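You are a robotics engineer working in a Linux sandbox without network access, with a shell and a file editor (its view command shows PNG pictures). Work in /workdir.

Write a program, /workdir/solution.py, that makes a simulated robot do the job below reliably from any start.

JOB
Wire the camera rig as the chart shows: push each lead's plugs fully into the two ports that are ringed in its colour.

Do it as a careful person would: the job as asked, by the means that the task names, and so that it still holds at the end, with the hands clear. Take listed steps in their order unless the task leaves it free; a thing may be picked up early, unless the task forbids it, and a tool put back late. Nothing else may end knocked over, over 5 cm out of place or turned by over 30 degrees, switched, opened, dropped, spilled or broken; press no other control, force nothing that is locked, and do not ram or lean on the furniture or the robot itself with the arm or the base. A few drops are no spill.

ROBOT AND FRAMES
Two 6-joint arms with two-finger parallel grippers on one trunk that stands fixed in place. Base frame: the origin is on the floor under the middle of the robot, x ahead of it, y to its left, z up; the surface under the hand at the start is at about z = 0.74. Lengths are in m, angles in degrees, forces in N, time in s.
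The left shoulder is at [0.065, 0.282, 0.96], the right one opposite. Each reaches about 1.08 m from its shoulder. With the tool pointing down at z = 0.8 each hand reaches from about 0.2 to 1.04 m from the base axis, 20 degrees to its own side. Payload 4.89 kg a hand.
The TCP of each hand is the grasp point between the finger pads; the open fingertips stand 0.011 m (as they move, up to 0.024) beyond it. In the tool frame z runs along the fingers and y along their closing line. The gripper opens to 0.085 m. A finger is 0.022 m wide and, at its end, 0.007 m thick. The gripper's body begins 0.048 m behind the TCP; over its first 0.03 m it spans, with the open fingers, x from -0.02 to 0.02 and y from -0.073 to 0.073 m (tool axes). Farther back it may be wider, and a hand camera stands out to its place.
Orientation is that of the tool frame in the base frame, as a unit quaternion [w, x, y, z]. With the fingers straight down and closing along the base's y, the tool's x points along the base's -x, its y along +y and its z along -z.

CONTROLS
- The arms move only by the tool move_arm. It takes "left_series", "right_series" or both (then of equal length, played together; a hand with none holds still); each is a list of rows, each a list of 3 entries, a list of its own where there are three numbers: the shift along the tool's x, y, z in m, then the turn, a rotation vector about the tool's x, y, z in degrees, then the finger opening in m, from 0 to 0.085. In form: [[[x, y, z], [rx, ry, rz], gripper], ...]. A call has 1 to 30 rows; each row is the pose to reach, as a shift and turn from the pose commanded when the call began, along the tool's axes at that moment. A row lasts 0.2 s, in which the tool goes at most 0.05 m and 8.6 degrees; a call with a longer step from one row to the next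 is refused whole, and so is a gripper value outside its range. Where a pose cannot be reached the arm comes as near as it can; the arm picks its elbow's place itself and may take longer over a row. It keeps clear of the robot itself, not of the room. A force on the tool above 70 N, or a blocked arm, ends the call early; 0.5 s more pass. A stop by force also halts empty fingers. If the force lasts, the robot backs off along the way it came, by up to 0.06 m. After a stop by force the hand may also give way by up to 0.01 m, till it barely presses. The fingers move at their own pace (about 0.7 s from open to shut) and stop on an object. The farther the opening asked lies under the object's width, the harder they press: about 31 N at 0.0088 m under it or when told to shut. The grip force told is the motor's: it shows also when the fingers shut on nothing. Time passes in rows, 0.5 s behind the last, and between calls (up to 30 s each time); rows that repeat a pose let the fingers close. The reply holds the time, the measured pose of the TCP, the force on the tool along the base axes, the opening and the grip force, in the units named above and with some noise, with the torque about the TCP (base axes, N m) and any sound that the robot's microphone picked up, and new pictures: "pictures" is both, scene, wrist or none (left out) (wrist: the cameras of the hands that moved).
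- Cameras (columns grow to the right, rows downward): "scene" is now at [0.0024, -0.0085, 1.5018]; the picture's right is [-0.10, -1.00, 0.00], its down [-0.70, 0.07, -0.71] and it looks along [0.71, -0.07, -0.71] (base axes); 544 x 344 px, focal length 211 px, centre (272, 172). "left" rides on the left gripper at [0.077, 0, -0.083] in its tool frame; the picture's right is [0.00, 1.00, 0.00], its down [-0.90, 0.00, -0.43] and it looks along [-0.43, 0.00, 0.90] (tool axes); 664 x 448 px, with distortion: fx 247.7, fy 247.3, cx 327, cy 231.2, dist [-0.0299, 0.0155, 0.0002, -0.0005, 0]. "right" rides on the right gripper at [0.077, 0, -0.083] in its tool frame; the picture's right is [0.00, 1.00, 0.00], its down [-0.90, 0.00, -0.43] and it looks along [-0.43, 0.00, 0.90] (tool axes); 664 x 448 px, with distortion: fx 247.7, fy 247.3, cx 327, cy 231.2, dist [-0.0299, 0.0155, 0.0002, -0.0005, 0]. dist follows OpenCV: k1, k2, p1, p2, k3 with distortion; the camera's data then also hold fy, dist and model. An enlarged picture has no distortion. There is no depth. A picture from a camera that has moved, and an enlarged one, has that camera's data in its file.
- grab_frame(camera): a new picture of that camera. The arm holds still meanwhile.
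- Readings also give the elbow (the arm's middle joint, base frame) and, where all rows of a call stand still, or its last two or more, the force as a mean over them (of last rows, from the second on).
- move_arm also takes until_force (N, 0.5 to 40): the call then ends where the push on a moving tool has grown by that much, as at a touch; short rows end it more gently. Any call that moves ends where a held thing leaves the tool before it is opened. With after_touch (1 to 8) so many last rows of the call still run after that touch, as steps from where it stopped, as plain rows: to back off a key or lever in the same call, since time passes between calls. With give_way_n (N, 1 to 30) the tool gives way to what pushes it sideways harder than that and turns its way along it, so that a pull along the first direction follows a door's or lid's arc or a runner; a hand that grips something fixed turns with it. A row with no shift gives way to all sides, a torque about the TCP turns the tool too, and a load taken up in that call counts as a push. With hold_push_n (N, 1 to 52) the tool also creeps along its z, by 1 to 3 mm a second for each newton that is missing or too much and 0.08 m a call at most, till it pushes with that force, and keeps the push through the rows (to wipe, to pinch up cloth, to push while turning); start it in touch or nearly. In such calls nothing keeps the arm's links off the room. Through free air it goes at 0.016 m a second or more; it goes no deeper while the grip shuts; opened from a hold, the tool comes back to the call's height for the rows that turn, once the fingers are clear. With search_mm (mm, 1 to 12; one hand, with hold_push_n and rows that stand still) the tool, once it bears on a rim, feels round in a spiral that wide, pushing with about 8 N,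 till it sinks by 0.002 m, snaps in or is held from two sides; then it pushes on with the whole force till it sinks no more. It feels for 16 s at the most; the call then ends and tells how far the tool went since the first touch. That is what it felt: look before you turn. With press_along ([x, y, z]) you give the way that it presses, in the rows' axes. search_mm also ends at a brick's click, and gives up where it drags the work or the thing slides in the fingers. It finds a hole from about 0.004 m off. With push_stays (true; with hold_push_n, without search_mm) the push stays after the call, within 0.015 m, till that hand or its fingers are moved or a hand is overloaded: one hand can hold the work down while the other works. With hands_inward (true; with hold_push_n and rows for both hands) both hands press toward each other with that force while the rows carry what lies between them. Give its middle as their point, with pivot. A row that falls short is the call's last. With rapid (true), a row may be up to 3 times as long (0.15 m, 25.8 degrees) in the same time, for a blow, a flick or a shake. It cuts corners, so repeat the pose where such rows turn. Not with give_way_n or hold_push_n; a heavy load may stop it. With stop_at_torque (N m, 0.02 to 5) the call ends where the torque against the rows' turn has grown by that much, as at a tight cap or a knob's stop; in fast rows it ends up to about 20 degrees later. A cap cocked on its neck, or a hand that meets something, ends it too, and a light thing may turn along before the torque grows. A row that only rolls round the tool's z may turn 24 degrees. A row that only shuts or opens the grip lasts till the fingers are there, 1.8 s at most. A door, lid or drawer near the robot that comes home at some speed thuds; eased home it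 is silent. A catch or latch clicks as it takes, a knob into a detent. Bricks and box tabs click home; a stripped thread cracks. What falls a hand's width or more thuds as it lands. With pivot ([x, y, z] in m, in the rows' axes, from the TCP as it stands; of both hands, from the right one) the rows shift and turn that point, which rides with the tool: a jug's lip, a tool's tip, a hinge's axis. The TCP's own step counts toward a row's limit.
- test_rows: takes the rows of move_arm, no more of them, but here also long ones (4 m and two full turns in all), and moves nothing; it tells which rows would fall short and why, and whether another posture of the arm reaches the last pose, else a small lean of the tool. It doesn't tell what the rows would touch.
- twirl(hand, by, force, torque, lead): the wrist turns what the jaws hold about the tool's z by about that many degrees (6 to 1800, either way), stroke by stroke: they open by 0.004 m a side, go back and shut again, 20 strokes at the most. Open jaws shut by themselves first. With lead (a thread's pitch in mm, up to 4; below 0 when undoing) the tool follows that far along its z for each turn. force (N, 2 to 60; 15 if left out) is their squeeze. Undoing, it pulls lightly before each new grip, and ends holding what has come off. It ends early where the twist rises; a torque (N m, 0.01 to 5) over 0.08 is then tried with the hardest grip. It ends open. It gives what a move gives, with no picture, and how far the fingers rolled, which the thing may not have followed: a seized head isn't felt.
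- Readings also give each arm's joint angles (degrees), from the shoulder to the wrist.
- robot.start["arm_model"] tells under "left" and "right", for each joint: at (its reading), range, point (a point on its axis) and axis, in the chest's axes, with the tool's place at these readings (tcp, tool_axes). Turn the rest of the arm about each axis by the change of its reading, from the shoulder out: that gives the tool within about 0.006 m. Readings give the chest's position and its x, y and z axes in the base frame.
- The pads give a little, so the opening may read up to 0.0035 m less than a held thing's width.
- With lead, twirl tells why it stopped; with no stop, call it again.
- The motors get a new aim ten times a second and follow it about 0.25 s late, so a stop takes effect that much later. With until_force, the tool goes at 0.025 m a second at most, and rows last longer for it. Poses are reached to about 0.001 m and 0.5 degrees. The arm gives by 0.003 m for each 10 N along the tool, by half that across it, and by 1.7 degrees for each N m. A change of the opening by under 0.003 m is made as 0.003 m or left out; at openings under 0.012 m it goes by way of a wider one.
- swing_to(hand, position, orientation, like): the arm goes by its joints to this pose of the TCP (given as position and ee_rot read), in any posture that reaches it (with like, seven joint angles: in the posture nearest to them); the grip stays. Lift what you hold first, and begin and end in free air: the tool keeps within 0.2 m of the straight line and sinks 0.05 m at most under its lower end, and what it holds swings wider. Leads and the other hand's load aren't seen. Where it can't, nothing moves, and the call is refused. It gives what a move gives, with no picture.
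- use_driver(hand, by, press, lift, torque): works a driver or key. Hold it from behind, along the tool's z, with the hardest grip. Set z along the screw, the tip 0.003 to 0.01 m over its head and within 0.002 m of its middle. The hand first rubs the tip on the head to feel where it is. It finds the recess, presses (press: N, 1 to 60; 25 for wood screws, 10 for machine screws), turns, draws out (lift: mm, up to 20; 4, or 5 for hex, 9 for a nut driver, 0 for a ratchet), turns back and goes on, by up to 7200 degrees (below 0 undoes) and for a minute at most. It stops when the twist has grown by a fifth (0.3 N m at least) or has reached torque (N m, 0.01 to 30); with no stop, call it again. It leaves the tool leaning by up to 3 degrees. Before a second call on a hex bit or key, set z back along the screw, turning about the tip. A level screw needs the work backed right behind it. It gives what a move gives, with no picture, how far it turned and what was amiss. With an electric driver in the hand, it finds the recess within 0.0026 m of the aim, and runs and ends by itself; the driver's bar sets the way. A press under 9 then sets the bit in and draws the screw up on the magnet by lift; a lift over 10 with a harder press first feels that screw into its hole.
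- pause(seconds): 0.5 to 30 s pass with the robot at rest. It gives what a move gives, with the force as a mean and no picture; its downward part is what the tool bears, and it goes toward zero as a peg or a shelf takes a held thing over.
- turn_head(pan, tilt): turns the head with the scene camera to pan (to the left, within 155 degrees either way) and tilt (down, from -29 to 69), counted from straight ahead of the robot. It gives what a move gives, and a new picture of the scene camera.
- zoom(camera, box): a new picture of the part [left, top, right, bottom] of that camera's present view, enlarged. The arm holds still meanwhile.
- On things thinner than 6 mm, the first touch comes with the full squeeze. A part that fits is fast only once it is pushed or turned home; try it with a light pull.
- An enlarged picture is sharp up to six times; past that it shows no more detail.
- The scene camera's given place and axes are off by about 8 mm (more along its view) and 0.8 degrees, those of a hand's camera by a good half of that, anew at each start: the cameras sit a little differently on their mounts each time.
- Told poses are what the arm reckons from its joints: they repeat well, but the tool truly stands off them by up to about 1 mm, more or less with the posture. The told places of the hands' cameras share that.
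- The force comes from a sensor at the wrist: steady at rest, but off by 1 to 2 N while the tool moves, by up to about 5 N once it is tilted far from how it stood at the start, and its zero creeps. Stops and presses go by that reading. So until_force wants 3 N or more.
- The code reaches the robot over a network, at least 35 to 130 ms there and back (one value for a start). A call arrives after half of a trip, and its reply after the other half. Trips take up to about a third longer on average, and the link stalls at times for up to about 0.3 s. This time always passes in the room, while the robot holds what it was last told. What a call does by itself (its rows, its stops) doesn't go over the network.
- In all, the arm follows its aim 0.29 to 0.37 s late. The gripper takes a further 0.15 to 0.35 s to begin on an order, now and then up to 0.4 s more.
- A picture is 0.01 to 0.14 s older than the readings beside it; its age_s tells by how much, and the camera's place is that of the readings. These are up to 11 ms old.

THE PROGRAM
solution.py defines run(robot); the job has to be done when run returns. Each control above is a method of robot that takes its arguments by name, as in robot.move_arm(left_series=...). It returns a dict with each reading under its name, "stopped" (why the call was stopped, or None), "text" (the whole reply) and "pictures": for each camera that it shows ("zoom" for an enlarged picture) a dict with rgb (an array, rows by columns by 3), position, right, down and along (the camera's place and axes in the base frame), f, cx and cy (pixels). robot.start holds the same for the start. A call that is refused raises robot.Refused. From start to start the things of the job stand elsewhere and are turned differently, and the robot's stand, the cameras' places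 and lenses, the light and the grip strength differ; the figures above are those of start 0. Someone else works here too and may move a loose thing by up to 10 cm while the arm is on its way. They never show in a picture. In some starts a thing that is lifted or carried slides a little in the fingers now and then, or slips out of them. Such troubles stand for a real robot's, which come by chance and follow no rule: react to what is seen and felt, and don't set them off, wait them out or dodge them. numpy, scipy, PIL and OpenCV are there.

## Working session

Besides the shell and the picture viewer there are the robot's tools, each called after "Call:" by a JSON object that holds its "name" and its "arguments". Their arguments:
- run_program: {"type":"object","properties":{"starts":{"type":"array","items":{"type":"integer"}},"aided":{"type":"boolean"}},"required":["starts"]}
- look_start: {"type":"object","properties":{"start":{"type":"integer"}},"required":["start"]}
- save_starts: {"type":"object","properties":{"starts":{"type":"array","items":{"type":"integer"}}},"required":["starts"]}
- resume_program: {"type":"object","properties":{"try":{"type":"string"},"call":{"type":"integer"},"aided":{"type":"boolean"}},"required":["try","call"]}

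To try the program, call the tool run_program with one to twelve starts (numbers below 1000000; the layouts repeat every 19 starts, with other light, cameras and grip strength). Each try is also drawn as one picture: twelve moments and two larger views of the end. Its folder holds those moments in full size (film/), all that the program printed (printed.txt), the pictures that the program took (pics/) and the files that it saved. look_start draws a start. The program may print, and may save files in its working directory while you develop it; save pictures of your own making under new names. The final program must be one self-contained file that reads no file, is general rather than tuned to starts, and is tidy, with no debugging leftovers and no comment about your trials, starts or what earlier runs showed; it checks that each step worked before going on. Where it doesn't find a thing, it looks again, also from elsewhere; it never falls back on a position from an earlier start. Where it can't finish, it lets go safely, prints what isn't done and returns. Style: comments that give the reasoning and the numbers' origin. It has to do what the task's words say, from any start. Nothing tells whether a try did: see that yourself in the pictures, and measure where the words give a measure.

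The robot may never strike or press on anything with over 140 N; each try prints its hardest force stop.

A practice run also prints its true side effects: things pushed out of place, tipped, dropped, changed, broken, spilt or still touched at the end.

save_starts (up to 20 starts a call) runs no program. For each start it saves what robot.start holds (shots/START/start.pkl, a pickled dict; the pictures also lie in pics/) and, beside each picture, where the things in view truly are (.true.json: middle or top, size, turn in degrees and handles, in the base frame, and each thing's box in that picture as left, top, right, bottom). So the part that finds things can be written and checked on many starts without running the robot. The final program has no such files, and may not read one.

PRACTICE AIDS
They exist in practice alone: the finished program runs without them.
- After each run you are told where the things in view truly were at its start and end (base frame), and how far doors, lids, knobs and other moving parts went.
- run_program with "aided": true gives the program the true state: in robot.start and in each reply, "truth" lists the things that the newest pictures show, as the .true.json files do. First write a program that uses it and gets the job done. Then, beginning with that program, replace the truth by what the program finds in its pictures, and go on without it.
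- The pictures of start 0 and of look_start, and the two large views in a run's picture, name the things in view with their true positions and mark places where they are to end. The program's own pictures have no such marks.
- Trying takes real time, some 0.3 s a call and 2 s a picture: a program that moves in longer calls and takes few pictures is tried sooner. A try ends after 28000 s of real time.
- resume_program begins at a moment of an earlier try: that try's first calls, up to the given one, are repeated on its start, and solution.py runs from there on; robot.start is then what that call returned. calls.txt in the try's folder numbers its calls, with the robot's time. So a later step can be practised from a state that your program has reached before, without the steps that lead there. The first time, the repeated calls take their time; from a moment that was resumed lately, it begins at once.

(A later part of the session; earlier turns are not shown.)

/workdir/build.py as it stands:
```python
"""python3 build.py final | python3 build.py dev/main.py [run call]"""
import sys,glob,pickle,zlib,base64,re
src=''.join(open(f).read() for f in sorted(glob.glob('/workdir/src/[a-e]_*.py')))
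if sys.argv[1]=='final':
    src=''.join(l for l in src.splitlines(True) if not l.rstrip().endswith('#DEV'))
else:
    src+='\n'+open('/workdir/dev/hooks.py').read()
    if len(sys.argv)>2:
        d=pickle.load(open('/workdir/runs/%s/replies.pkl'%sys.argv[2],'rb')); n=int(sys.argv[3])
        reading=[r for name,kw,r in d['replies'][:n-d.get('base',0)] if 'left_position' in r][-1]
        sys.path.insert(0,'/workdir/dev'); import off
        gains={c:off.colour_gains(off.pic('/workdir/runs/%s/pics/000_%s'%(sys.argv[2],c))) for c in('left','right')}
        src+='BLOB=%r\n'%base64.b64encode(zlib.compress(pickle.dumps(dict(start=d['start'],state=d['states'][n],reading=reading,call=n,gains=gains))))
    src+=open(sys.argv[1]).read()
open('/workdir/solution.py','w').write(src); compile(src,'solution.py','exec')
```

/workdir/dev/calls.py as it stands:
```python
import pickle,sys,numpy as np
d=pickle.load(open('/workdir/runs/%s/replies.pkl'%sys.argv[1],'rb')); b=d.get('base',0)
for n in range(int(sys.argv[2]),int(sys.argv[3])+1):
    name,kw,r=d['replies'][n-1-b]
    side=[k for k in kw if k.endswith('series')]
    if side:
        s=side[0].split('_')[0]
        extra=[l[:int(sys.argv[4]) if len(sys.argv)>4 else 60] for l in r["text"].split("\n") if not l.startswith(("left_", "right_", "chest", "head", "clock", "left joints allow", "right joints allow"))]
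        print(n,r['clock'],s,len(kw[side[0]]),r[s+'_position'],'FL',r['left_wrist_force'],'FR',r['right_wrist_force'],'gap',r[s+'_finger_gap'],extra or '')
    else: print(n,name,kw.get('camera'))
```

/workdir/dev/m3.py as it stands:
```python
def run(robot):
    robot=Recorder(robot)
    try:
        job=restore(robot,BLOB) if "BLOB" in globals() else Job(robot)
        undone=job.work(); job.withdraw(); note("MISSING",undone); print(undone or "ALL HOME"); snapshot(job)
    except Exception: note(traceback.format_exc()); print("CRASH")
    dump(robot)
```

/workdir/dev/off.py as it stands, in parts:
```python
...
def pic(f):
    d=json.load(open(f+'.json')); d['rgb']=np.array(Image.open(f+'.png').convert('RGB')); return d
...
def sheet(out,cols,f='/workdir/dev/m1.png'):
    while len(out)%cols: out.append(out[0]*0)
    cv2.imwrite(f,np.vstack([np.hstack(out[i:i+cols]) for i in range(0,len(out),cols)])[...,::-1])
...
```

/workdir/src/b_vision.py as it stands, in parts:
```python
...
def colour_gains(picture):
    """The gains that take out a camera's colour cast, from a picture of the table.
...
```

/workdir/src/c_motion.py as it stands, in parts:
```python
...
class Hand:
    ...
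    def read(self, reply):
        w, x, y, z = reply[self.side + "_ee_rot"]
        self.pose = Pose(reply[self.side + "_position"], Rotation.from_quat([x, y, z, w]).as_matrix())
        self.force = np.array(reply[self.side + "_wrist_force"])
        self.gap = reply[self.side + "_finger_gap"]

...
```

```bash
cd /workdir && python3 build.py dev/m3.py 023_start2020 357
```

```text
(no output)
```

Call:
{"name": "resume_program", "arguments": {"try": "023_start2020", "call": 357}}

```text
start 2020: the program ran to its end; ended at 628 s after 77 calls; force stops 0; side effects: none; picture: runs/024_start2020/film.png
truly, at the start (base frame, m): blue lead middle [0.677, 0.501, 0.746]; blue plug middle [0.56, 0.523, 0.75], turned -91.0 degrees; blue plug middle [0.559, 0.483, 0.75], turned -91.0 degrees; yellow lead middle [0.676, 0.42, 0.746]; yellow plug middle [0.556, 0.441, 0.75], turned -91.0 degrees; yellow plug middle [0.556, 0.401, 0.75], turned -91.0 degrees; purple lead middle [0.675, 0.338, 0.746]; purple plug middle [0.558, 0.359, 0.75], turned -91.0 degrees; purple plug middle [0.557, 0.319, 0.75], turned -91.0 degrees; red lead middle [0.652, -0.145, 0.746]; red plug middle [0.534, -0.124, 0.75], turned -91.0 degrees; red plug middle [0.534, -0.164, 0.75], turned -91.0 degrees; orange lead middle [0.651, -0.227, 0.746]; orange plug middle [0.531, -0.206, 0.75], turned -91.0 degrees; orange plug middle [0.53, -0.246, 0.75], turned -91.0 degrees; green lead middle [0.649, -0.31, 0.746]
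truly, at the end (base frame, m): blue lead middle [0.653, 0.231, 0.889]; blue plug middle [0.6, 0.209, 0.795], turned 90.0 degrees; blue plug middle [0.714, 0.235, 0.807], turned -89.0 degrees; yellow lead middle [0.639, 0.201, 0.877]; yellow plug middle [0.599, 0.122, 0.792], turned -160.0 degrees; yellow plug middle [0.713, 0.191, 0.804], turned -90.0 degrees; purple lead middle [0.651, 0.144, 0.865]; purple plug middle [0.597, 0.035, 0.794], turned -164.0 degrees; purple plug middle [0.713, 0.131, 0.812], turned -91.0 degrees; red lead middle [0.699, -0.018, 0.858]; red plug middle [0.712, 0.066, 0.8], turned -88.0 degrees; red plug middle [0.597, -0.01, 0.794], turned -17.0 degrees; orange lead middle [0.658, -0.014, 0.823]; orange plug middle [0.711, 0.007, 0.804], turned -92.0 degrees; orange plug middle [0.598, 0.078, 0.792], turned -26.0 degrees; green lead middle [0.636, 0.048, 0.873]
ALL HOME
```

```bash
cd /workdir && grep -v "register\|push left" runs/024_start2020/log.txt | cut -c1-200 | head -50; python3 dev/calls.py 024_start2020 368 380 200
```

```text
 501.9 #360 find 9.1 [0. 0. 0.]
 504.9 #362 find 8.5 [-0.  1.  0.]
 509.6 #365 find 9.5 [-1. -1.  0.]
 512.6 #367 find 8.6 [1. 1. 0.]
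 512.6 #367 standing ('blue', 'hub') out 0.3 share 2.84 of 4
 512.6 #367 standing ('orange', 'device') out 0.2 share 2.15 of 4
 512.6 #367 standing ('yellow', 'device') out 0.0 share 2.26 of 4
 512.6 #367 standing ('green', 'hub') out -0.3 share 2.84 of 4
 512.6 #367 standing ('purple', 'device') out 0.2 share 1.99 of 4
 512.6 #367 standing ('red', 'device') out 0.2 share 2.52 of 4
 512.6 #367 standing ('blue', 'device') out -0.2 share 2.97 of 4
 512.6 #367 standing ('green', 'device') out 0.2 share 1.94 of 4
 512.6 #367 standing ('orange', 'hub') out -0.0 share 2.80 of 4
 512.6 #367 standing ('yellow', 'hub') out 0.0 share 2.94 of 4
 520.3 #371 lying purple left mid [0.6134 0.328  0.7517] rig [ 12. 227.] tail -29 pitch -4 roll 0 share 1.00
 520.3 #371 ready grasp tilt 40 back 21.0 spare 4.9 depth 0.00
 522.9 #373 lying2 purple mid [0.6133 0.3278 0.751 ] rig [ 11. 227.] tail -29 pitch -5 roll 0 share 1.00
 522.9 #373 ready grasp tilt 40 back 21.0 spare 4.9 depth 0.00
 527.6 #376 descent short -2.4 miss [ 0.2 -0.2 -2.4] z 4.1 [-1.6 -2.9  3.8]
 531.4 #380 find 8.8 [0. 0. 0.]
 549.2 #386 sight ('purple', 'hub') share 0.94 moved in hand [ 1.3  0.3 -0.6] [-0.  3.  0.] y 0.3 spare 4.4
 558.0 #392    call left 3  ['heard: snap'] F [-0.1  3.9  7.7] gap 0.0119
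 562.0 #395 DONE ('purple', 'hub')
 567.9 #399 lying red right mid [ 0.6006 -0.1276  0.7492] rig [   6. -228.] tail 31 pitch -10 roll 0 share 1.00
 567.9 #399 ready grasp tilt 50 back 20.0 spare 5.1 depth 0.00
 570.6 #401 lying2 red mid [ 0.5999 -0.1281  0.7505] rig [   5. -229.] tail 31 pitch -6 roll 0 share 1.00
 570.6 #401 ready grasp tilt 45 back 21.0 spare 5.4 depth 0.00
 575.7 #404    call right 5 stopped in row 5 (right hand): the force on the tool changed by as muc [] F [-0.8  2.1  0.6] gap 0.0188
 575.7 #404 descent short -2.1 miss [-0.2  0.4 -2.1] z 3.9 [-0.8  2.1  0.6]
 579.7 #408 find 7.9 [-0.  1.  0.]
 593.8 #414 sight ('red', 'hub') share 1.00 moved in hand [ 0.7  0.6 -0. ] [ 0.   2.9 -0. ] y 0.6 spare 5.0
 602.5 #420    call right 3  ['heard: snap'] F [-1.2 -3.3 10.1] gap 0.0119
 606.5 #423 DONE ('red', 'hub')
 611.4 #426 find 8.4 [-1. -0.  0.]
 614.3 #428 find 9.0 [-0.  1.  0.]
 618.7 #431 find 8.9 [-1. -0.  0.]
 621.7 #433 find 8.8 [0. 0. 0.]
 621.7 #433 standing ('purple', 'hub') out 0.2 share 2.96 of 4
 621.7 #433 standing ('red', 'hub') out -0.6 share 2.70 of 4
 621.7 #433 standing ('blue', 'hub') out 0.5 share 2.41 of 4
 621.7 #433 standing ('orange', 'device') out 0.4 share 2.06 of 4
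 621.7 #433 standing ('yellow', 'device') out 0.0 share 1.94 of 4
 621.7 #433 standing ('green', 'hub') out -0.3 share 2.91 of 4
 621.7 #433 standing ('purple', 'device') out -0.0 share 1.82 of 4
 621.7 #433 standing ('red', 'device') out 0.2 share 2.50 of 4
 621.7 #433 standing ('blue', 'device') out 0.1 share 2.29 of 4
 621.7 #433 standing ('green', 'device') out 0.3 share 1.98 of 4
 621.7 #433 standing ('orange', 'hub') out 0.2 share 2.84 of 4
 621.7 #433 standing ('yellow', 'hub') out 0.2 share 2.87 of 4
 627.8 #434 MISSING []
368 518.0 right 5 [0.4902, -0.1196, 1.0295] FL [0.3, 2.7, -0.8] FR [0.1, -1.6, 0.3] gap 0.0848 
369 520.3 left 8 [0.5832, 0.4121, 0.915] FL [-0.2, -0.4, 0.1] FR [-0.3, -1.7, 0.3] gap 0.0851 
370 zoom left
371 zoom left
372 522.9 left 7 [0.6453, 0.3103, 0.8207] FL [-1.3, -2.6, 1.0] FR [-0.1, -1.8, 0.1] gap 0.0393 
373 zoom left
374 524.5 left 1 [0.6453, 0.3104, 0.8208] FL [-1.0, -2.7, 0.4] FR [0.1, -1.5, 0.2] gap 0.0191 
375 525.8 left 3 [0.6247, 0.3212, 0.7881] FL [-0.7, -3.3, 1.2] FR [0.1, -1.3, 0.1] gap 0.0191 
376 527.6 left 5 [0.6251, 0.3211, 0.7704] FL [-1.6, -2.9, 3.8] FR [0.0, -1.6, 0.1] gap 0.0191 
377 528.6 left 1 [0.6253, 0.3211, 0.7716] FL [-0.5, -2.9, 1.1] FR [0.3, -1.4, 0.0] gap 0.0191 
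378 529.9 left 1 [0.6253, 0.3211, 0.7716] FL [-0.7, -3.4, 0.9] FR [0.1, -1.5, 0.2] gap 0.0119 
379 531.4 left 4 [0.6251, 0.3211, 0.7913] FL [-0.8, -3.0, 0.3] FR [0.0, -1.8, 0.1] gap 0.0119 
380 zoom right
```

View /workdir/runs/024_start2020/film.png

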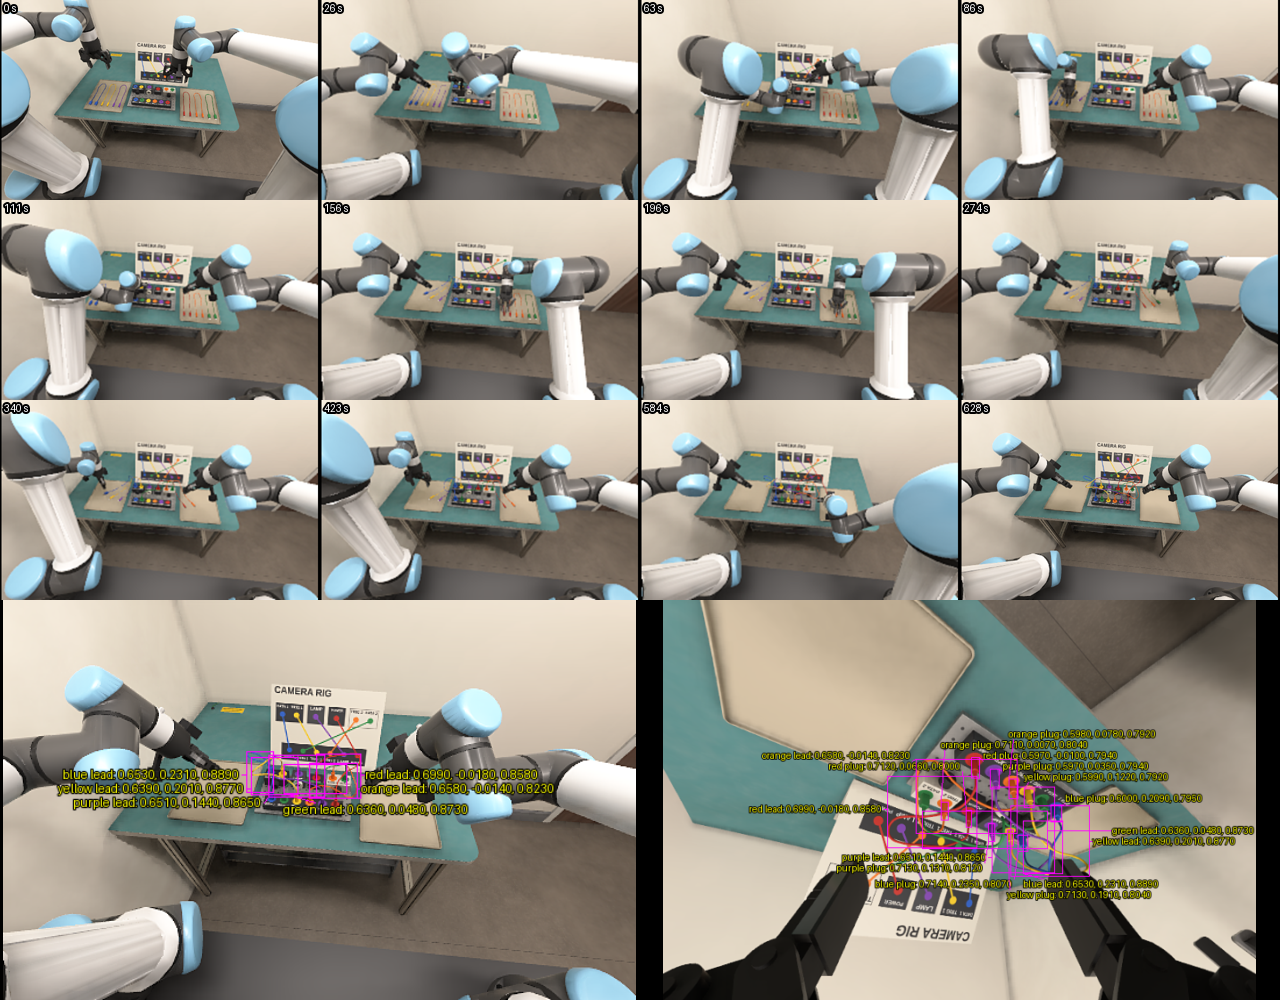

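```bash
cd /workdir && python3 dev/calls.py 024_start2020 381 384 200; python3 dev/calls.py 024_start2020 409 412 200; python3 build.py dev/m3.py; cat dev/sum.py
```

```text
381 535.7 left 15 [0.5413, 0.2465, 0.8882] FL [0.0, 3.3, -1.7] FR [0.0, -1.5, -0.1] gap 0.0119 
382 545.1 left 15 [0.5391, 0.0364, 0.8875] FL [-0.2, 3.3, -1.3] FR [-0.1, -1.6, 0.0] gap 0.0119 
383 547.2 left 7 [0.5786, 0.0354, 0.838] FL [-0.3, 2.7, -1.2] FR [-0.4, -1.7, -0.1] gap 0.0119 
384 549.2 right 6 [0.5398, -0.1054, 0.9406] FL [-0.3, 2.8, -1.5] FR [-0.3, -1.9, 0.9] gap 0.0848 
409 584.0 right 15 [0.5367, -0.1191, 0.8889] FL [0.5, 2.1, -1.0] FR [-0.8, -1.6, -0.1] gap 0.0119 
410 589.5 right 10 [0.5391, -0.0071, 0.8884] FL [0.3, 2.4, -0.9] FR [-1.1, -2.1, 0.1] gap 0.0119 
411 591.6 right 7 [0.5783, -0.0081, 0.8387] FL [0.1, 2.5, -0.8] FR [-1.5, -1.8, 0.3] gap 0.0119 
412 593.8 left 7 [0.5418, 0.1341, 0.9402] FL [-0.2, 4.6, -0.4] FR [-1.3, -1.7, 0.1] gap 0.0851 
import sys,glob,re
# compact log: only blocks with a setback (or, with -v, several sightings / re-lays)
v='-v' in sys.argv
for d in [a for a in sys.argv[1:] if a!='-v']:
  for f in sorted(glob.glob('/workdir/runs/%s*/log.txt'%d)):
    print('==',f.split('/')[-2]); block=[]; after=False
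    for l in open(f):
        l=l.rstrip()
        if not re.match(r' *\d+\.\d #',l) and 'Error' not in l: continue
        block.append(l)
        if re.search('DONE|SETBACK|MISSING',l):
            odd='SETBACK' in l or after or v and (sum(' sight ' in b for b in block)>1 or any(re.search('spot|rake',b) for b in block))
            after='SETBACK' in l
            if odd:
                for i,b in enumerate(block):
                    if 'register' in b or 'heard: snap' in b or 'changed by as muc' in b or re.search('ready grasp|any grasp',b) and 'lying2' in ''.join(block[i+1:i+2]): continue
                    if 'push left' in b and ('push left' in block[i+1] or 'snap' in b+block[i+1]): continue
                    print(re.sub(r'mid \[.*?\] ','',b)[:150])
            elif 'MISSING' in l and '[]' not in l: print(l)
            block=[]
    for b in block: print(b[:150])
```

Call:
{"name": "run_program", "arguments": {"starts": [2024,2025,2026,2027,2028,2029,2030,2031,2032,2033,2034,2035]}}

```text
start 2024: the program ran to its end; ended at 99 s after 69 calls; force stops 0; side effects: none; picture: runs/025_start2024/film.png
truly, at the start (base frame, m): blue lead middle [0.7, 0.382, 0.746]; blue plug middle [0.583, 0.4, 0.75], turned -89.0 degrees; blue plug middle [0.583, 0.36, 0.75], turned -89.0 degrees; yellow lead middle [0.702, 0.3, 0.746]; yellow plug middle [0.582, 0.318, 0.75], turned -89.0 degrees; yellow plug middle [0.582, 0.278, 0.75], turned -89.0 degrees; purple lead middle [0.704, 0.218, 0.746]; purple plug middle [0.585, 0.236, 0.75], turned -89.0 degrees; purple plug middle [0.586, 0.196, 0.75], turned -89.0 degrees; red lead middle [0.717, -0.293, 0.746]; red plug middle [0.599, -0.273, 0.75], turned -90.0 degrees; red plug middle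 [0.599, -0.313, 0.75], turned -90.0 degrees; orange lead middle [0.717, -0.375, 0.746]; orange plug middle [0.597, -0.355, 0.75], turned -90.0 degrees; orange plug middle [0.597, -0.395, 0.75], turned -90.0 degrees; green lead middle [0.717, -0.457, 0.746]
truly, at the end (base frame, m): blue lead middle [0.7, 0.382, 0.746]; blue plug middle [0.583, 0.4, 0.75], turned -89.0 degrees; blue plug middle [0.583, 0.36, 0.75], turned -89.0 degrees; yellow lead middle [0.702, 0.3, 0.746]; yellow plug middle [0.582, 0.318, 0.75], turned -89.0 degrees; yellow plug middle [0.582, 0.278, 0.75], turned -89.0 degrees; purple lead middle [0.704, 0.218, 0.746]; purple plug middle [0.585, 0.236, 0.75], turned -89.0 degrees; purple plug middle [0.586, 0.196, 0.75], turned -89.0 degrees; red lead middle [0.717, -0.293, 0.746]; red plug middle [0.599, -0.273, 0.75], turned -90.0 degrees; red plug middle [0.599, -0.313, 0.75], turned -90.0 degrees; orange lead middle [0.717, -0.375, 0.746]; orange plug middle [0.597, -0.355, 0.75], turned -90.0 degrees; orange plug middle [0.597, -0.395, 0.75], turned -90.0 degrees; green lead middle [0.717, -0.457, 0.746]
the survey: the views of the rings do not agree
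the survey: the views of the rings do not agree
the survey: the views of the rings do not agree
['the rig was not found, and nothing is wired']

start 2025: the program ran to its end; ended at 650 s after 438 calls; force stops 0; side effects: none; picture: runs/025_start2025/film.png
truly, at the start (base frame, m): blue lead middle [0.749, 0.366, 0.746]; blue plug middle [0.631, 0.383, 0.75], turned -89.0 degrees; blue plug middle [0.632, 0.343, 0.75], turned -89.0 degrees; yellow lead middle [0.751, 0.284, 0.746]; yellow plug middle [0.631, 0.301, 0.75], turned -89.0 degrees; yellow plug middle [0.632, 0.261, 0.75], turned -89.0 degrees; purple lead middle [0.753, 0.202, 0.746]; purple plug middle [0.635, 0.219, 0.75], turned -89.0 degrees; purple plug middle [0.636, 0.179, 0.75], turned -89.0 degrees; red lead middle [0.778, -0.299, 0.746]; red plug middle [0.661, -0.279, 0.75], turned -90.0 degrees; red plug middle [0.661, -0.319, 0.75], turned -90.0 degrees; orange lead middle [0.779, -0.381, 0.746]; orange plug middle [0.659, -0.361, 0.75], turned -90.0 degrees; orange plug middle [0.659, -0.401, 0.75], turned -90.0 degrees; green lead middle [0.779, -0.463, 0.746]
truly, at the end (base frame, m): blue lead middle [0.736, 0.141, 0.847]; blue plug middle [0.68, 0.052, 0.795], turned -84.0 degrees; blue plug middle [0.791, 0.09, 0.807], turned -82.0 degrees; yellow lead middle [0.738, 0.068, 0.841]; yellow plug middle [0.69, -0.035, 0.792], turned -132.0 degrees; yellow plug middle [0.796, 0.047, 0.804], turned -80.0 degrees; purple lead middle [0.733, -0.02, 0.865]; purple plug middle [0.7, -0.123, 0.794], turned -159.0 degrees; purple plug middle [0.802, -0.013, 0.812], turned -81.0 degrees; red lead middle [0.808, -0.162, 0.851]; red plug middle [0.809,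 -0.077, 0.8], turned -83.0 degrees; red plug middle [0.705, -0.167, 0.794], turned -13.0 degrees; orange lead middle [0.766, -0.16, 0.813]; orange plug middle [0.816, -0.136, 0.804], turned -86.0 degrees; orange plug middle [0.695, -0.079, 0.792], turned -24.0 degrees; green lead middle [0.767, -0.098, 0.81]
ALL HOME

start 2026: the program ran to its end; ended at 662 s after 434 calls; force stops 0; side effects: none; picture: runs/025_start2026/film.png
truly, at the start (base frame, m): blue lead middle [0.759, 0.515, 0.746]; blue plug middle [0.641, 0.531, 0.75], turned -88.0 degrees; blue plug middle [0.642, 0.491, 0.75], turned -88.0 degrees; yellow lead middle [0.762, 0.433, 0.746]; yellow plug middle [0.642, 0.449, 0.75], turned -88.0 degrees; yellow plug middle [0.643, 0.409, 0.75], turned -88.0 degrees; purple lead middle [0.765, 0.351, 0.746]; purple plug middle [0.647, 0.367, 0.75], turned -88.0 degrees; purple plug middle [0.648, 0.327, 0.75], turned -88.0 degrees; red lead middle [0.759, -0.143, 0.746]; red plug middle [0.641, -0.13, 0.75], turned -87.0 degrees; red plug middle [0.643, -0.17, 0.75], turned -87.0 degrees; orange lead middle [0.764, -0.225, 0.746]; orange plug middle [0.643, -0.212, 0.75], turned -87.0 degrees; orange plug middle [0.646, -0.252, 0.75], turned -87.0 degrees; green lead middle [0.769, -0.307, 0.746]
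truly, at the end (base frame, m): blue lead middle [0.823, 0.228, 0.892]; blue plug middle [0.757, 0.22, 0.795], turned 88.0 degrees; blue plug middle [0.872, 0.241, 0.807], turned -91.0 degrees; yellow lead middle [0.794, 0.209, 0.859]; yellow plug middle [0.753, 0.132, 0.792], turned -172.0 degrees; yellow plug middle [0.87, 0.197, 0.804], turned -88.0 degrees; purple lead middle [0.816, 0.15, 0.864]; purple plug middle [0.75, 0.044, 0.794], turned -159.0 degrees; purple plug middle [0.867, 0.138, 0.812], turned -91.0 degrees; red lead middle [0.852, -0.011, 0.856]; red plug middle [0.865, 0.073, 0.8], turned -96.0 degrees; red plug middle [0.749, 0.0, 0.794], turned -19.0 degrees; orange lead middle [0.812, -0.004, 0.82]; orange plug middle [0.862, 0.014, 0.804], turned -94.0 degrees; orange plug middle [0.752, 0.088, 0.792], turned -27.0 degrees; green lead middle [0.821, 0.058, 0.812]
ALL HOME

start 2027: the program ran to its end; ended at 661 s after 407 calls; force stops 0; side effects: none; picture: runs/025_start2027/film.png
truly, at the start (base frame, m): blue lead middle [0.713, 0.371, 0.746]; blue plug middle [0.597, 0.394, 0.75], turned -91.0 degrees; blue plug middle [0.596, 0.354, 0.75], turned -91.0 degrees; yellow lead middle [0.712, 0.29, 0.746]; yellow plug middle [0.592, 0.312, 0.75], turned -91.0 degrees; yellow plug middle [0.592, 0.272, 0.75], turned -91.0 degrees; purple lead middle [0.71, 0.208, 0.746]; purple plug middle [0.593, 0.23, 0.75], turned -91.0 degrees; purple plug middle [0.592, 0.19, 0.75], turned -91.0 degrees; red lead middle [0.71, -0.295, 0.746]; red plug middle [0.593, -0.273, 0.75], turned -91.0 degrees; red plug middle [0.592, -0.314, 0.75], turned -91.0 degrees; orange lead middle [0.708, -0.377, 0.746]; orange plug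 middle [0.589, -0.355, 0.75], turned -91.0 degrees; orange plug middle [0.588, -0.395, 0.75], turned -91.0 degrees; green lead middle [0.707, -0.46, 0.746]
truly, at the end (base frame, m): blue lead middle [0.714, 0.039, 0.895]; blue plug middle [0.647, 0.058, 0.795], turned -92.0 degrees; blue plug middle [0.762, 0.081, 0.807], turned -90.0 degrees; yellow lead middle [0.708, 0.057, 0.83]; yellow plug middle [0.645, -0.03, 0.792], turned -163.0 degrees; yellow plug middle [0.761, 0.037, 0.804], turned -89.0 degrees; purple lead middle [0.704, -0.017, 0.871]; purple plug middle [0.643, -0.118, 0.794], turned -159.0 degrees; purple plug middle [0.759, -0.023, 0.812], turned -94.0 degrees; red lead middle [0.747, -0.171, 0.855]; red plug middle [0.758, -0.087, 0.8], turned -91.0 degrees; red plug middle [0.643, -0.162, 0.794], turned -18.0 degrees; orange lead middle [0.706, -0.164, 0.819]; orange plug middle [0.756, -0.146, 0.804], turned -94.0 degrees; orange plug middle [0.644, -0.074, 0.792], turned -24.0 degrees; green lead middle [0.714, -0.102, 0.81]
ALL HOME

start 2028: the program ran to its end; ended at 655 s after 424 calls; force stops 0; side effects: none; picture: runs/025_start2028/film.png
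truly, at the start (base frame, m): blue lead middle [0.704, 0.409, 0.746]; blue plug middle [0.586, 0.423, 0.75], turned -87.0 degrees; blue plug middle [0.588, 0.384, 0.75], turned -87.0 degrees; yellow lead middle [0.709, 0.328, 0.746]; yellow plug middle [0.588, 0.341, 0.75], turned -87.0 degrees; yellow plug middle [0.59, 0.301, 0.75], turned -87.0 degrees; purple lead middle [0.713, 0.246, 0.746]; purple plug middle [0.594, 0.26, 0.75], turned -87.0 degrees; purple plug middle [0.597, 0.22, 0.75], turned -87.0 degrees; red lead middle [0.717, -0.243, 0.746]; red plug middle [0.599, -0.223, 0.75], turned -90.0 degrees; red plug middle [0.599, -0.263, 0.75], turned -90.0 degrees; orange lead middle [0.717, -0.325, 0.746]; orange plug middle [0.597, -0.305, 0.75], turned -90.0 degrees; orange plug middle [0.597, -0.345, 0.75], turned -90.0 degrees; green lead middle [0.717, -0.407, 0.746]
truly, at the end (base frame, m): blue lead middle [0.696, 0.084, 0.898]; blue plug middle [0.633, 0.105, 0.795], turned -93.0 degrees; blue plug middle [0.748, 0.125, 0.807], turned -91.0 degrees; yellow lead middle [0.682, 0.102, 0.855]; yellow plug middle [0.629, 0.017, 0.792], turned -164.0 degrees; yellow plug middle [0.746, 0.081, 0.804], turned -90.0 degrees; purple lead middle [0.686, 0.028, 0.873]; purple plug middle [0.624, -0.071, 0.794], turned -161.0 degrees; purple plug middle [0.743, 0.021, 0.812], turned -93.0 degrees; red lead middle [0.726, -0.126, 0.854]; red plug middle [0.74, -0.043, 0.8], turned -92.0 degrees; red plug middle [0.622, -0.115, 0.794], turned -24.0 degrees; orange lead middle [0.688, -0.118, 0.818]; orange plug middle [0.736, -0.103, 0.804], turned -95.0 degrees; orange plug middle [0.626, -0.027, 0.792], turned -20.0 degrees; green lead middle [0.695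, -0.038, 0.88]
ALL HOME

start 2029: the program ran to its end; ended at 658 s after 423 calls; force stops 0; side effects: none; picture: runs/025_start2029/film.png
truly, at the start (base frame, m): blue lead middle [0.749, 0.478, 0.746]; blue plug middle [0.632, 0.497, 0.75], turned -89.0 degrees; blue plug middle [0.632, 0.457, 0.75], turned -89.0 degrees; yellow lead middle [0.75, 0.396, 0.746]; yellow plug middle [0.63, 0.415, 0.75], turned -89.0 degrees; yellow plug middle [0.631, 0.375, 0.75], turned -89.0 degrees; purple lead middle [0.751, 0.314, 0.746]; purple plug middle [0.634, 0.333, 0.75], turned -89.0 degrees; purple plug middle [0.634, 0.293, 0.75], turned -89.0 degrees; red lead middle [0.767, -0.184, 0.746]; red plug middle [0.648, -0.172, 0.75], turned -86.0 degrees; red plug middle [0.65, -0.212, 0.75], turned -86.0 degrees; orange lead middle [0.772, -0.266, 0.746]; orange plug middle [0.651, -0.254, 0.75], turned -86.0 degrees; orange plug middle [0.653, -0.294, 0.75], turned -86.0 degrees; green lead middle [0.777, -0.348, 0.746]
truly, at the end (base frame, m): blue lead middle [0.747, 0.18, 0.892]; blue plug middle [0.681, 0.171, 0.795], turned 91.0 degrees; blue plug middle [0.795, 0.196, 0.807], turned -89.0 degrees; yellow lead middle [0.717, 0.159, 0.859]; yellow plug middle [0.681, 0.083, 0.792], turned -150.0 degrees; yellow plug middle [0.795, 0.152, 0.804], turned -87.0 degrees; purple lead middle [0.744, 0.103, 0.864]; purple plug middle [0.68, -0.005, 0.794], turned -159.0 degrees; purple plug middle [0.795, 0.092, 0.812], turned -88.0 degrees; red lead middle [0.783, -0.056, 0.857]; red plug middle [0.794, 0.028, 0.8], turned -90.0 degrees; red plug middle [0.68, -0.049, 0.794], turned -19.0 degrees; orange lead middle [0.741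, -0.054, 0.823]; orange plug middle [0.794, -0.032, 0.804], turned -92.0 degrees; orange plug middle [0.68, 0.038, 0.792], turned -16.0 degrees; green lead middle [0.725, -0.01, 0.818]
ALL HOME

start 2030: the program ran to its end; ended at 646 s after 397 calls; force stops 0; side effects: none; picture: runs/025_start2030/film.png
truly, at the start (base frame, m): blue lead middle [0.701, 0.429, 0.746]; blue plug middle [0.583, 0.442, 0.75], turned -87.0 degrees; blue plug middle [0.585, 0.402, 0.75], turned -87.0 degrees; yellow lead middle [0.706, 0.347, 0.746]; yellow plug middle [0.585, 0.36, 0.75], turned -87.0 degrees; yellow plug middle [0.587, 0.32, 0.75], turned -87.0 degrees; purple lead middle [0.71, 0.265, 0.746]; purple plug middle [0.592, 0.278, 0.75], turned -87.0 degrees; purple plug middle [0.594, 0.239, 0.75], turned -87.0 degrees; red lead middle [0.707, -0.249, 0.746]; red plug middle [0.589, -0.232, 0.75], turned -89.0 degrees; red plug middle [0.59, -0.272, 0.75], turned -89.0 degrees; orange lead middle [0.709, -0.331, 0.746]; orange plug middle [0.588, -0.314, 0.75], turned -89.0 degrees; orange plug middle [0.589, -0.354, 0.75], turned -89.0 degrees; green lead middle [0.71, -0.413, 0.746]
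truly, at the end (base frame, m): blue lead middle [0.715, 0.185, 0.828]; blue plug middle [0.65, 0.101, 0.795], turned -86.0 degrees; blue plug middle [0.762, 0.133, 0.807], turned -85.0 degrees; yellow lead middle [0.713, 0.104, 0.825]; yellow plug middle [0.655, 0.013, 0.792], turned -155.0 degrees; yellow plug middle [0.764, 0.089, 0.804], turned -82.0 degrees; purple lead middle [0.698, 0.028, 0.864]; purple plug middle [0.66, -0.075, 0.794], turned -144.0 degrees; purple plug middle [0.768, 0.029, 0.812], turned -85.0 degrees; red lead middle [0.766, -0.121, 0.853]; red plug middle [0.772, -0.035, 0.8], turned -88.0 degrees; red plug middle [0.663, -0.119, 0.794], turned -17.0 degrees; orange lead middle [0.725, -0.115, 0.813]; orange plug middle [0.775, -0.095, 0.804], turned -88.0 degrees; orange plug middle [0.657, -0.032, 0.792], turned -22.0 degrees; green lead middle [0.729, -0.057, 0.811]
ALL HOME

start 2031: the program ran to its end; ended at 586 s after 378 calls; force stops 0; side effects: none; picture: runs/025_start2031/film.png
truly, at the start (base frame, m): blue lead middle [0.694, 0.418, 0.746]; blue plug middle [0.576, 0.423, 0.75], turned -82.0 degrees; blue plug middle [0.581, 0.383, 0.75], turned -82.0 degrees; yellow lead middle [0.705, 0.337, 0.746]; yellow plug middle [0.584, 0.341, 0.75], turned -82.0 degrees; yellow plug middle [0.589, 0.302, 0.75], turned -82.0 degrees; purple lead middle [0.716, 0.256, 0.746]; purple plug middle [0.597, 0.26, 0.75], turned -82.0 degrees; purple plug middle [0.602, 0.221, 0.75], turned -82.0 degrees; red lead middle [0.71, -0.254, 0.746]; red plug middle [0.594, -0.224, 0.75], turned -95.0 degrees; red plug middle [0.591, -0.264, 0.75], turned -95.0 degrees; orange lead middle [0.703, -0.336, 0.746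]; orange plug middle [0.585, -0.306, 0.75], turned -95.0 degrees; orange plug middle [0.582, -0.345, 0.75], turned -95.0 degrees; green lead middle [0.696, -0.418, 0.746]
truly, at the end (base frame, m): blue lead middle [0.736, 0.117, 0.895]; blue plug middle [0.672, 0.111, 0.795], turned 88.0 degrees; blue plug middle [0.787, 0.131, 0.807], turned -92.0 degrees; yellow lead middle [0.708, 0.098, 0.862]; yellow plug middle [0.668, 0.023, 0.792], turned -166.0 degrees; yellow plug middle [0.785, 0.087, 0.804], turned -88.0 degrees; purple lead middle [0.728, 0.04, 0.869]; purple plug middle [0.664, -0.065, 0.794], turned -158.0 degrees; purple plug middle [0.782, 0.027, 0.812], turned -90.0 degrees; red lead middle [0.764, -0.121, 0.851]; red plug middle [0.779, -0.037, 0.8], turned -92.0 degrees; red plug middle [0.661, -0.109, 0.794], turned -23.0 degrees; orange lead middle [0.727, -0.112, 0.816]; orange plug middle [0.776, -0.097, 0.804], turned -93.0 degrees; orange plug middle [0.666, -0.021, 0.792], turned -28.0 degrees; green lead middle [0.717, -0.042, 0.876]
ALL HOME

start 2032: the program ran to its end; ended at 665 s after 427 calls; force stops 0; side effects: none; picture: runs/025_start2032/film.png
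truly, at the start (base frame, m): blue lead middle [0.827, 0.458, 0.746]; blue plug middle [0.71, 0.477, 0.75], turned -90.0 degrees; blue plug middle [0.71, 0.437, 0.75], turned -90.0 degrees; yellow lead middle [0.828, 0.376, 0.746]; yellow plug middle [0.708, 0.395, 0.75], turned -90.0 degrees; yellow plug middle [0.708, 0.355, 0.75], turned -90.0 degrees; purple lead middle [0.829, 0.294, 0.746]; purple plug middle [0.711, 0.313, 0.75], turned -90.0 degrees; purple plug middle [0.711, 0.273, 0.75], turned -90.0 degrees; red lead middle [0.811, -0.185, 0.746]; red plug middle [0.693, -0.168, 0.75], turned -89.0 degrees; red plug middle [0.694, -0.208, 0.75], turned -89.0 degrees; orange lead middle [0.813, -0.267, 0.746]; orange plug middle [0.693, -0.25, 0.75], turned -89.0 degrees; orange plug middle [0.694, -0.29, 0.75], turned -89.0 degrees; green lead middle [0.815, -0.349, 0.746]
truly, at the end (base frame, m): blue lead middle [0.848, 0.248, 0.821]; blue plug middle [0.777, 0.168, 0.795], turned -88.0 degrees; blue plug middle [0.89, 0.198, 0.807], turned -86.0 degrees; yellow lead middle [0.832, 0.177, 0.848]; yellow plug middle [0.779, 0.08, 0.792], turned -151.0 degrees; yellow plug middle [0.891, 0.154, 0.804], turned -84.0 degrees; purple lead middle [0.823, 0.093, 0.865]; purple plug middle [0.782, -0.008, 0.794], turned -158.0 degrees; purple plug middle [0.893, 0.094, 0.812], turned -87.0 degrees; red lead middle [0.878, -0.057, 0.809]; red plug middle [0.895, 0.03, 0.8], turned -87.0 degrees; red plug middle [0.784, -0.051, 0.794], turned -44.0 degrees; orange lead middle [0.861, -0.051, 0.828]; orange plug middle [0.897, -0.03, 0.804], turned -91.0 degrees; orange plug middle [0.781, 0.036, 0.792], turned -26.0 degrees; green lead middle [0.852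, 0.012, 0.811]
ALL HOME

start 2033: the program ran to its end; ended at 643 s after 412 calls; force stops 0; side effects: none; picture: runs/025_start2033/film.png
truly, at the start (base frame, m): blue lead middle [0.781, 0.366, 0.746]; blue plug middle [0.665, 0.393, 0.75], turned -93.0 degrees; blue plug middle [0.663, 0.353, 0.75], turned -93.0 degrees; yellow lead middle [0.776, 0.285, 0.746]; yellow plug middle [0.658, 0.311, 0.75], turned -93.0 degrees; yellow plug middle [0.656, 0.271, 0.75], turned -93.0 degrees; purple lead middle [0.772, 0.203, 0.746]; purple plug middle [0.656, 0.229, 0.75], turned -93.0 degrees; purple plug middle [0.653, 0.189, 0.75], turned -93.0 degrees; red lead middle [0.755, -0.291, 0.746]; red plug middle [0.637, -0.276, 0.75], turned -88.0 degrees; red plug middle [0.639, -0.316, 0.75], turned -88.0 degrees; orange lead middle [0.759, -0.373, 0.746]; orange plug middle [0.638, -0.358, 0.75], turned -88.0 degrees; orange plug middle [0.64, -0.398, 0.75], turned -88.0 degrees; green lead middle [0.762, -0.456, 0.746]
truly, at the end (base frame, m): blue lead middle [0.817, 0.074, 0.896]; blue plug middle [0.754, 0.069, 0.795], turned 89.0 degrees; blue plug middle [0.869, 0.093, 0.807], turned -90.0 degrees; yellow lead middle [0.79, 0.056, 0.865]; yellow plug middle [0.752, -0.018, 0.792], turned -146.0 degrees; yellow plug middle [0.868, 0.049, 0.804], turned -88.0 degrees; purple lead middle [0.814, -0.001, 0.868]; purple plug middle [0.75, -0.106, 0.794], turned -165.0 degrees; purple plug middle [0.866, -0.011, 0.812], turned -92.0 degrees; red lead middle [0.852, -0.16, 0.856]; red plug middle [0.865, -0.075, 0.8], turned -92.0 degrees; red plug middle [0.749, -0.15, 0.794], turned -21.0 degrees; orange lead middle [0.812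, -0.15, 0.813]; orange plug middle [0.863, -0.135, 0.804], turned -92.0 degrees; orange plug middle [0.751, -0.063, 0.792], turned -13.0 degrees; green lead middle [0.82, -0.094, 0.812]
ALL HOME

start 2034: the program ran to its end; ended at 720 s after 452 calls; force stops 0; side effects: none; picture: runs/025_start2034/film.png
truly, at the start (base frame, m): blue lead middle [0.717, 0.361, 0.746]; blue plug middle [0.6, 0.382, 0.75], turned -91.0 degrees; blue plug middle [0.599, 0.342, 0.75], turned -91.0 degrees; yellow lead middle [0.716, 0.279, 0.746]; yellow plug middle [0.596, 0.3, 0.75], turned -91.0 degrees; yellow plug middle [0.596, 0.26, 0.75], turned -91.0 degrees; purple lead middle [0.715, 0.197, 0.746]; purple plug middle [0.598, 0.218, 0.75], turned -91.0 degrees; purple plug middle [0.597, 0.178, 0.75], turned -91.0 degrees; red lead middle [0.712, -0.289, 0.746]; red plug middle [0.594, -0.271, 0.75], turned -89.0 degrees; red plug middle [0.595, -0.311, 0.75], turned -89.0 degrees; orange lead middle [0.714, -0.371, 0.746]; orange plug middle [0.593, -0.353, 0.75], turned -89.0 degrees; orange plug middle [0.594, -0.393, 0.75], turned -89.0 degrees; green lead middle [0.715, -0.453, 0.746]
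truly, at the end (base frame, m): blue lead middle [0.736, 0.077, 0.896]; blue plug middle [0.675, 0.072, 0.795], turned 88.0 degrees; blue plug middle [0.79, 0.094, 0.807], turned -92.0 degrees; yellow lead middle [0.709, 0.059, 0.863]; yellow plug middle [0.671, -0.016, 0.792], turned -154.0 degrees; yellow plug middle [0.788, 0.05, 0.804], turned -89.0 degrees; purple lead middle [0.729, 0.001, 0.868]; purple plug middle [0.668, -0.104, 0.794], turned -163.0 degrees; purple plug middle [0.786, -0.01, 0.812], turned -93.0 degrees; red lead middle [0.767, -0.157, 0.866]; red plug middle [0.783, -0.074, 0.8], turned -94.0 degrees; red plug middle [0.667, -0.148, 0.794], turned -17.0 degrees; orange lead middle [0.721, -0.157, 0.84]; orange plug middle [0.781, -0.134, 0.804], turned -93.0 degrees; orange plug middle [0.67, -0.06, 0.792], turned -29.0 degrees; green lead middle [0.703, -0.102, 0.824]
ALL HOME

start 2035: the program ran to its end; ended at 656 s after 441 calls; force stops 0; side effects: none; picture: runs/025_start2035/film.png
truly, at the start (base frame, m): blue lead middle [0.81, 0.463, 0.746]; blue plug middle [0.691, 0.475, 0.75], turned -86.0 degrees; blue plug middle [0.694, 0.435, 0.75], turned -86.0 degrees; yellow lead middle [0.816, 0.382, 0.746]; yellow plug middle [0.695, 0.393, 0.75], turned -86.0 degrees; yellow plug middle [0.698, 0.353, 0.75], turned -86.0 degrees; purple lead middle [0.822, 0.3, 0.746]; purple plug middle [0.703, 0.311, 0.75], turned -86.0 degrees; purple plug middle [0.706, 0.271, 0.75], turned -86.0 degrees; red lead middle [0.823, -0.2, 0.746]; red plug middle [0.705, -0.179, 0.75], turned -90.0 degrees; red plug middle [0.705, -0.219, 0.75], turned -90.0 degrees; orange lead middle [0.823, -0.282, 0.746];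 orange plug middle [0.703, -0.261, 0.75], turned -90.0 degrees; orange plug middle [0.703, -0.301, 0.75], turned -90.0 degrees; green lead middle [0.822, -0.364, 0.746]
truly, at the end (base frame, m): blue lead middle [0.824, 0.232, 0.821]; blue plug middle [0.747, 0.157, 0.795], turned -91.0 degrees; blue plug middle [0.861, 0.18, 0.807], turned -90.0 degrees; yellow lead middle [0.806, 0.159, 0.85]; yellow plug middle [0.744, 0.069, 0.792], turned -157.0 degrees; yellow plug middle [0.86, 0.135, 0.804], turned -88.0 degrees; purple lead middle [0.789, 0.079, 0.864]; purple plug middle [0.742, -0.019, 0.794], turned -163.0 degrees; purple plug middle [0.858, 0.075, 0.812], turned -89.0 degrees; red lead middle [0.843, -0.073, 0.854]; red plug middle [0.856, 0.011, 0.8], turned -93.0 degrees; red plug middle [0.74, -0.063, 0.794], turned -19.0 degrees; orange lead middle [0.805, -0.065, 0.818]; orange plug middle [0.855, -0.048, 0.804], turned -94.0 degrees; orange plug middle [0.743, 0.025, 0.792], turned -15.0 degrees; green lead middle [0.812, -0.005, 0.812]
ALL HOME
```

```bash
cd /workdir; cut -c1-330 runs/025_start2024/log.txt | head -20; python3 dev/sum.py -v 025 | grep -v "^ *[0-9.]* #[0-9]* find" | cut -c1-130 | grep -c .; grep -h calibrate runs/02[235]_*/log.txt | sed -E 's/.*calibrate (\[[^]]*\]) (\[[^]]*\]) ([0-9.]{1,5})[0-9]* nudges ([0-9.]+).*/\1 \2 \3 \4/'
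```

```text
   4.4 #5 first look right 11 True [0.9450438 1.        1.0426208]
  32.4 #23 calibrate [4 4 4 3 4 4 3 3 3 1 4 3] [0, 0, 0, 0, 9, 8, 11, 12] 1.0 nudges 0.6 {'left': array([ 0., -0., -0., -0., -0., -0.]), 'right': array([-4.41,  4.09,  3.48, -0.02, -0.33,  0.24])}
  32.4 #23 SETBACK the survey the views of the rings do not agree
  37.5 #28 first look right 10 True [0.9450438 1.        1.0426208]
  65.6 #46 calibrate [4 4 4 3 4 4 3 3 3 1 4 4] [0, 0, 0, 0, 9, 9, 11, 12] 1.0 nudges 0.6 {'left': array([ 0.,  0., -0., -0.,  0.,  0.]), 'right': array([-4.52,  4.53,  3.4 ,  0.01, -0.33,  0.15])}
  65.6 #46 SETBACK the survey the views of the rings do not agree
  70.7 #51 first look right 11 True [0.9450438 1.        1.0426208]
  98.7 #69 calibrate [4 4 4 3 4 3 3 3 3 1 4 3] [0, 0, 0, 0, 9, 7, 11, 12] 1.0 nudges 0.6 {'left': array([ 0., -0., -0., -0.,  0., -0.]), 'right': array([-4.32,  4.57,  3.17, -0.  , -0.31,  0.16])}
  98.7 #69 SETBACK the survey the views of the rings do not agree
  98.7 #69 MISSING ['the rig was not found, and nothing is wired']
421
[7 6 8 6 8 6 7 5 7 4 7 6] [9, 6, 12, 12, 9, 6, 11, 12] 1.0 0.9
[7 7 7 6 7 6 7 5 7 5 7 6] [8, 6, 12, 12, 8, 8, 11, 12] 1.0 1.1
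[7 6 8 7 8 6 7 5 7 4 7 6] [9, 7, 12, 12, 9, 6, 11, 12] 1.0 1.4
[7 6 7 6 7 6 7 5 7 5 7 6] [8, 6, 12, 12, 8, 6, 12, 12] 1.0 1.4
[7 6 8 6 8 6 7 5 7 5 7 6] [9, 6, 12, 12, 9, 7, 12, 12] 0.987 1.0
[7 8 8 7 7 7 7 5 7 4 7 7] [9, 8, 12, 12, 8, 9, 11, 12] 1.0 1.6
[7 6 8 6 8 6 7 5 7 4 7 6] [9, 6, 12, 12, 9, 6, 11, 12] 1.0 0.9
[7 8 8 6 8 7 7 5 7 5 7 6] [9, 7, 12, 12, 9, 8, 12, 12] 1.0 1.1
[7 6 8 6 7 6 7 5 7 4 7 6] [9, 6, 12, 12, 8, 6, 11, 12] 1.0 1.1
[7 6 8 7 8 6 7 5 7 4 7 6] [9, 7, 12, 12, 9, 6, 11, 12] 1.0 0.9
[7 6 8 7 8 6 7 5 7 4 7 6] [9, 7, 12, 12, 9, 6, 11, 12] 1.0 1.9
[7 8 7 6 8 6 7 5 7 4 7 6] [8, 7, 12, 12, 9, 7, 11, 12] 1.0 1.0
[7 6 8 7 7 7 7 5 7 5 7 6] [9, 6, 12, 12, 8, 8, 12, 12] 1.0 1.2
[7 6 8 6 8 6 7 5 7 4 7 6] [9, 6, 12, 12, 9, 6, 11, 12] 1.0 1.1
[7 8 8 7 7 6 7 5 6 5 7 6] [9, 8, 11, 12, 8, 7, 12, 12] 1.0 1.8
[7 7 8 6 7 7 7 5 7 5 7 6] [9, 7, 12, 12, 8, 7, 12, 12] 1.0 1.5
[7 6 7 6 8 7 7 5 6 4 7 6] [8, 6, 11, 12, 9, 7, 11, 12] 1.0 1.5
[7 6 8 6 7 7 7 4 7 4 7 6] [9, 6, 11, 12, 8, 7, 11, 12] 1.0 1.4
[7 6 8 6 8 6 7 4 7 6 7 6] [9, 6, 11, 12, 9, 7, 12, 12] 1.0 0.5
[7 6 7 6 8 6 7 5 7 4 7 6] [8, 6, 12, 12, 9, 6, 11, 12] 1.0 1.2
[6 8 7 6 7 6 7 5 7 4 7 6] [8, 7, 12, 12, 8, 7, 10, 12] 1.0 1.8
[7 6 8 7 8 6 7 5 6 4 7 6] [9, 7, 11, 12, 9, 6, 11, 12] 1.0 1.9
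[7 6 7 6 8 6 7 5 7 5 7 6] [8, 6, 12, 12, 9, 6, 12, 12] 1.0 1.9
[7 6 8 7 7 6 7 5 7 5 7 6] [9, 6, 12, 12, 8, 7, 12, 12] 1.0 1.3
[4 4 4 3 4 4 3 3 3 1 4 3] [0, 0, 0, 0, 9, 8, 11, 12] 1.0 0.6
[4 4 4 3 4 4 3 3 3 1 4 4] [0, 0, 0, 0, 9, 9, 11, 12] 1.0 0.6
[4 4 4 3 4 3 3 3 3 1 4 3] [0, 0, 0, 0, 9, 7, 11, 12] 1.0 0.6
[7 6 8 6 8 6 7 5 7 5 7 6] [9, 6, 12, 12, 9, 7, 11, 12] 1.0 1.3
[7 8 7 6 7 6 7 5 7 5 7 6] [8, 7, 12, 12, 8, 7, 12, 12] 1.0 1.3
[7 6 8 6 8 6 7 5 7 4 7 6] [9, 6, 12, 12, 9, 6, 11, 12] 1.0 2.4
[7 6 8 8 7 6 7 4 7 6 7 6] [9, 7, 11, 12, 8, 8, 12, 12] 1.0 2.0
[7 6 8 6 8 6 7 4 7 4 7 6] [9, 6, 11, 12, 9, 6, 11, 12] 1.0 1.3
[7 6 7 7 8 6 7 5 7 4 7 6] [8, 7, 12, 12, 9, 6, 11, 12] 1.0 2.3
[7 6 8 6 8 6 7 4 7 5 7 6] [9, 7, 11, 12, 9, 6, 12, 12] 0.987 1.3
[7 6 8 6 8 6 7 5 7 4 7 6] [9, 6, 12, 12, 9, 6, 11, 12] 1.0 1.6
[7 8 8 6 7 6 7 5 7 5 7 6] [9, 7, 12, 12, 8, 7, 12, 12] 1.0 1.3
[7 6 8 7 7 6 7 5 7 4 7 6] [9, 7, 12, 12, 8, 6, 11, 12] 1.0 1.7
[7 6 8 6 7 6 7 5 7 4 7 6] [9, 6, 12, 12, 8, 6, 11, 12] 1.0 1.1
```

```bash
cd /workdir && cat > /tmp/v1.py <<'E'
exec(open('/workdir/dev/off.py').read())
D='/workdir/runs/025_start2024/pics/'
fs=['000_left','000_right']+[os.path.basename(f)[:-4] for f in sorted(glob.glob(D+'*_zoom.png'))[:4]]
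out=[]
for f in fs:
    p=pic(D+f); print(f,colour_gains(p)); out.append(cv2.resize(p['rgb'],(664,448)))
sheet(out,3)
E
python3 /tmp/v1.py
```

```text
000_left [0.708 1.    0.946]
000_right [0.945  1.     1.0426]
002_zoom [0.708 1.    0.946]
004_zoom [0.9508 1.     1.0493]
005_zoom [0.955  1.     1.0514]
008_zoom [0.708 1.    0.946]
```

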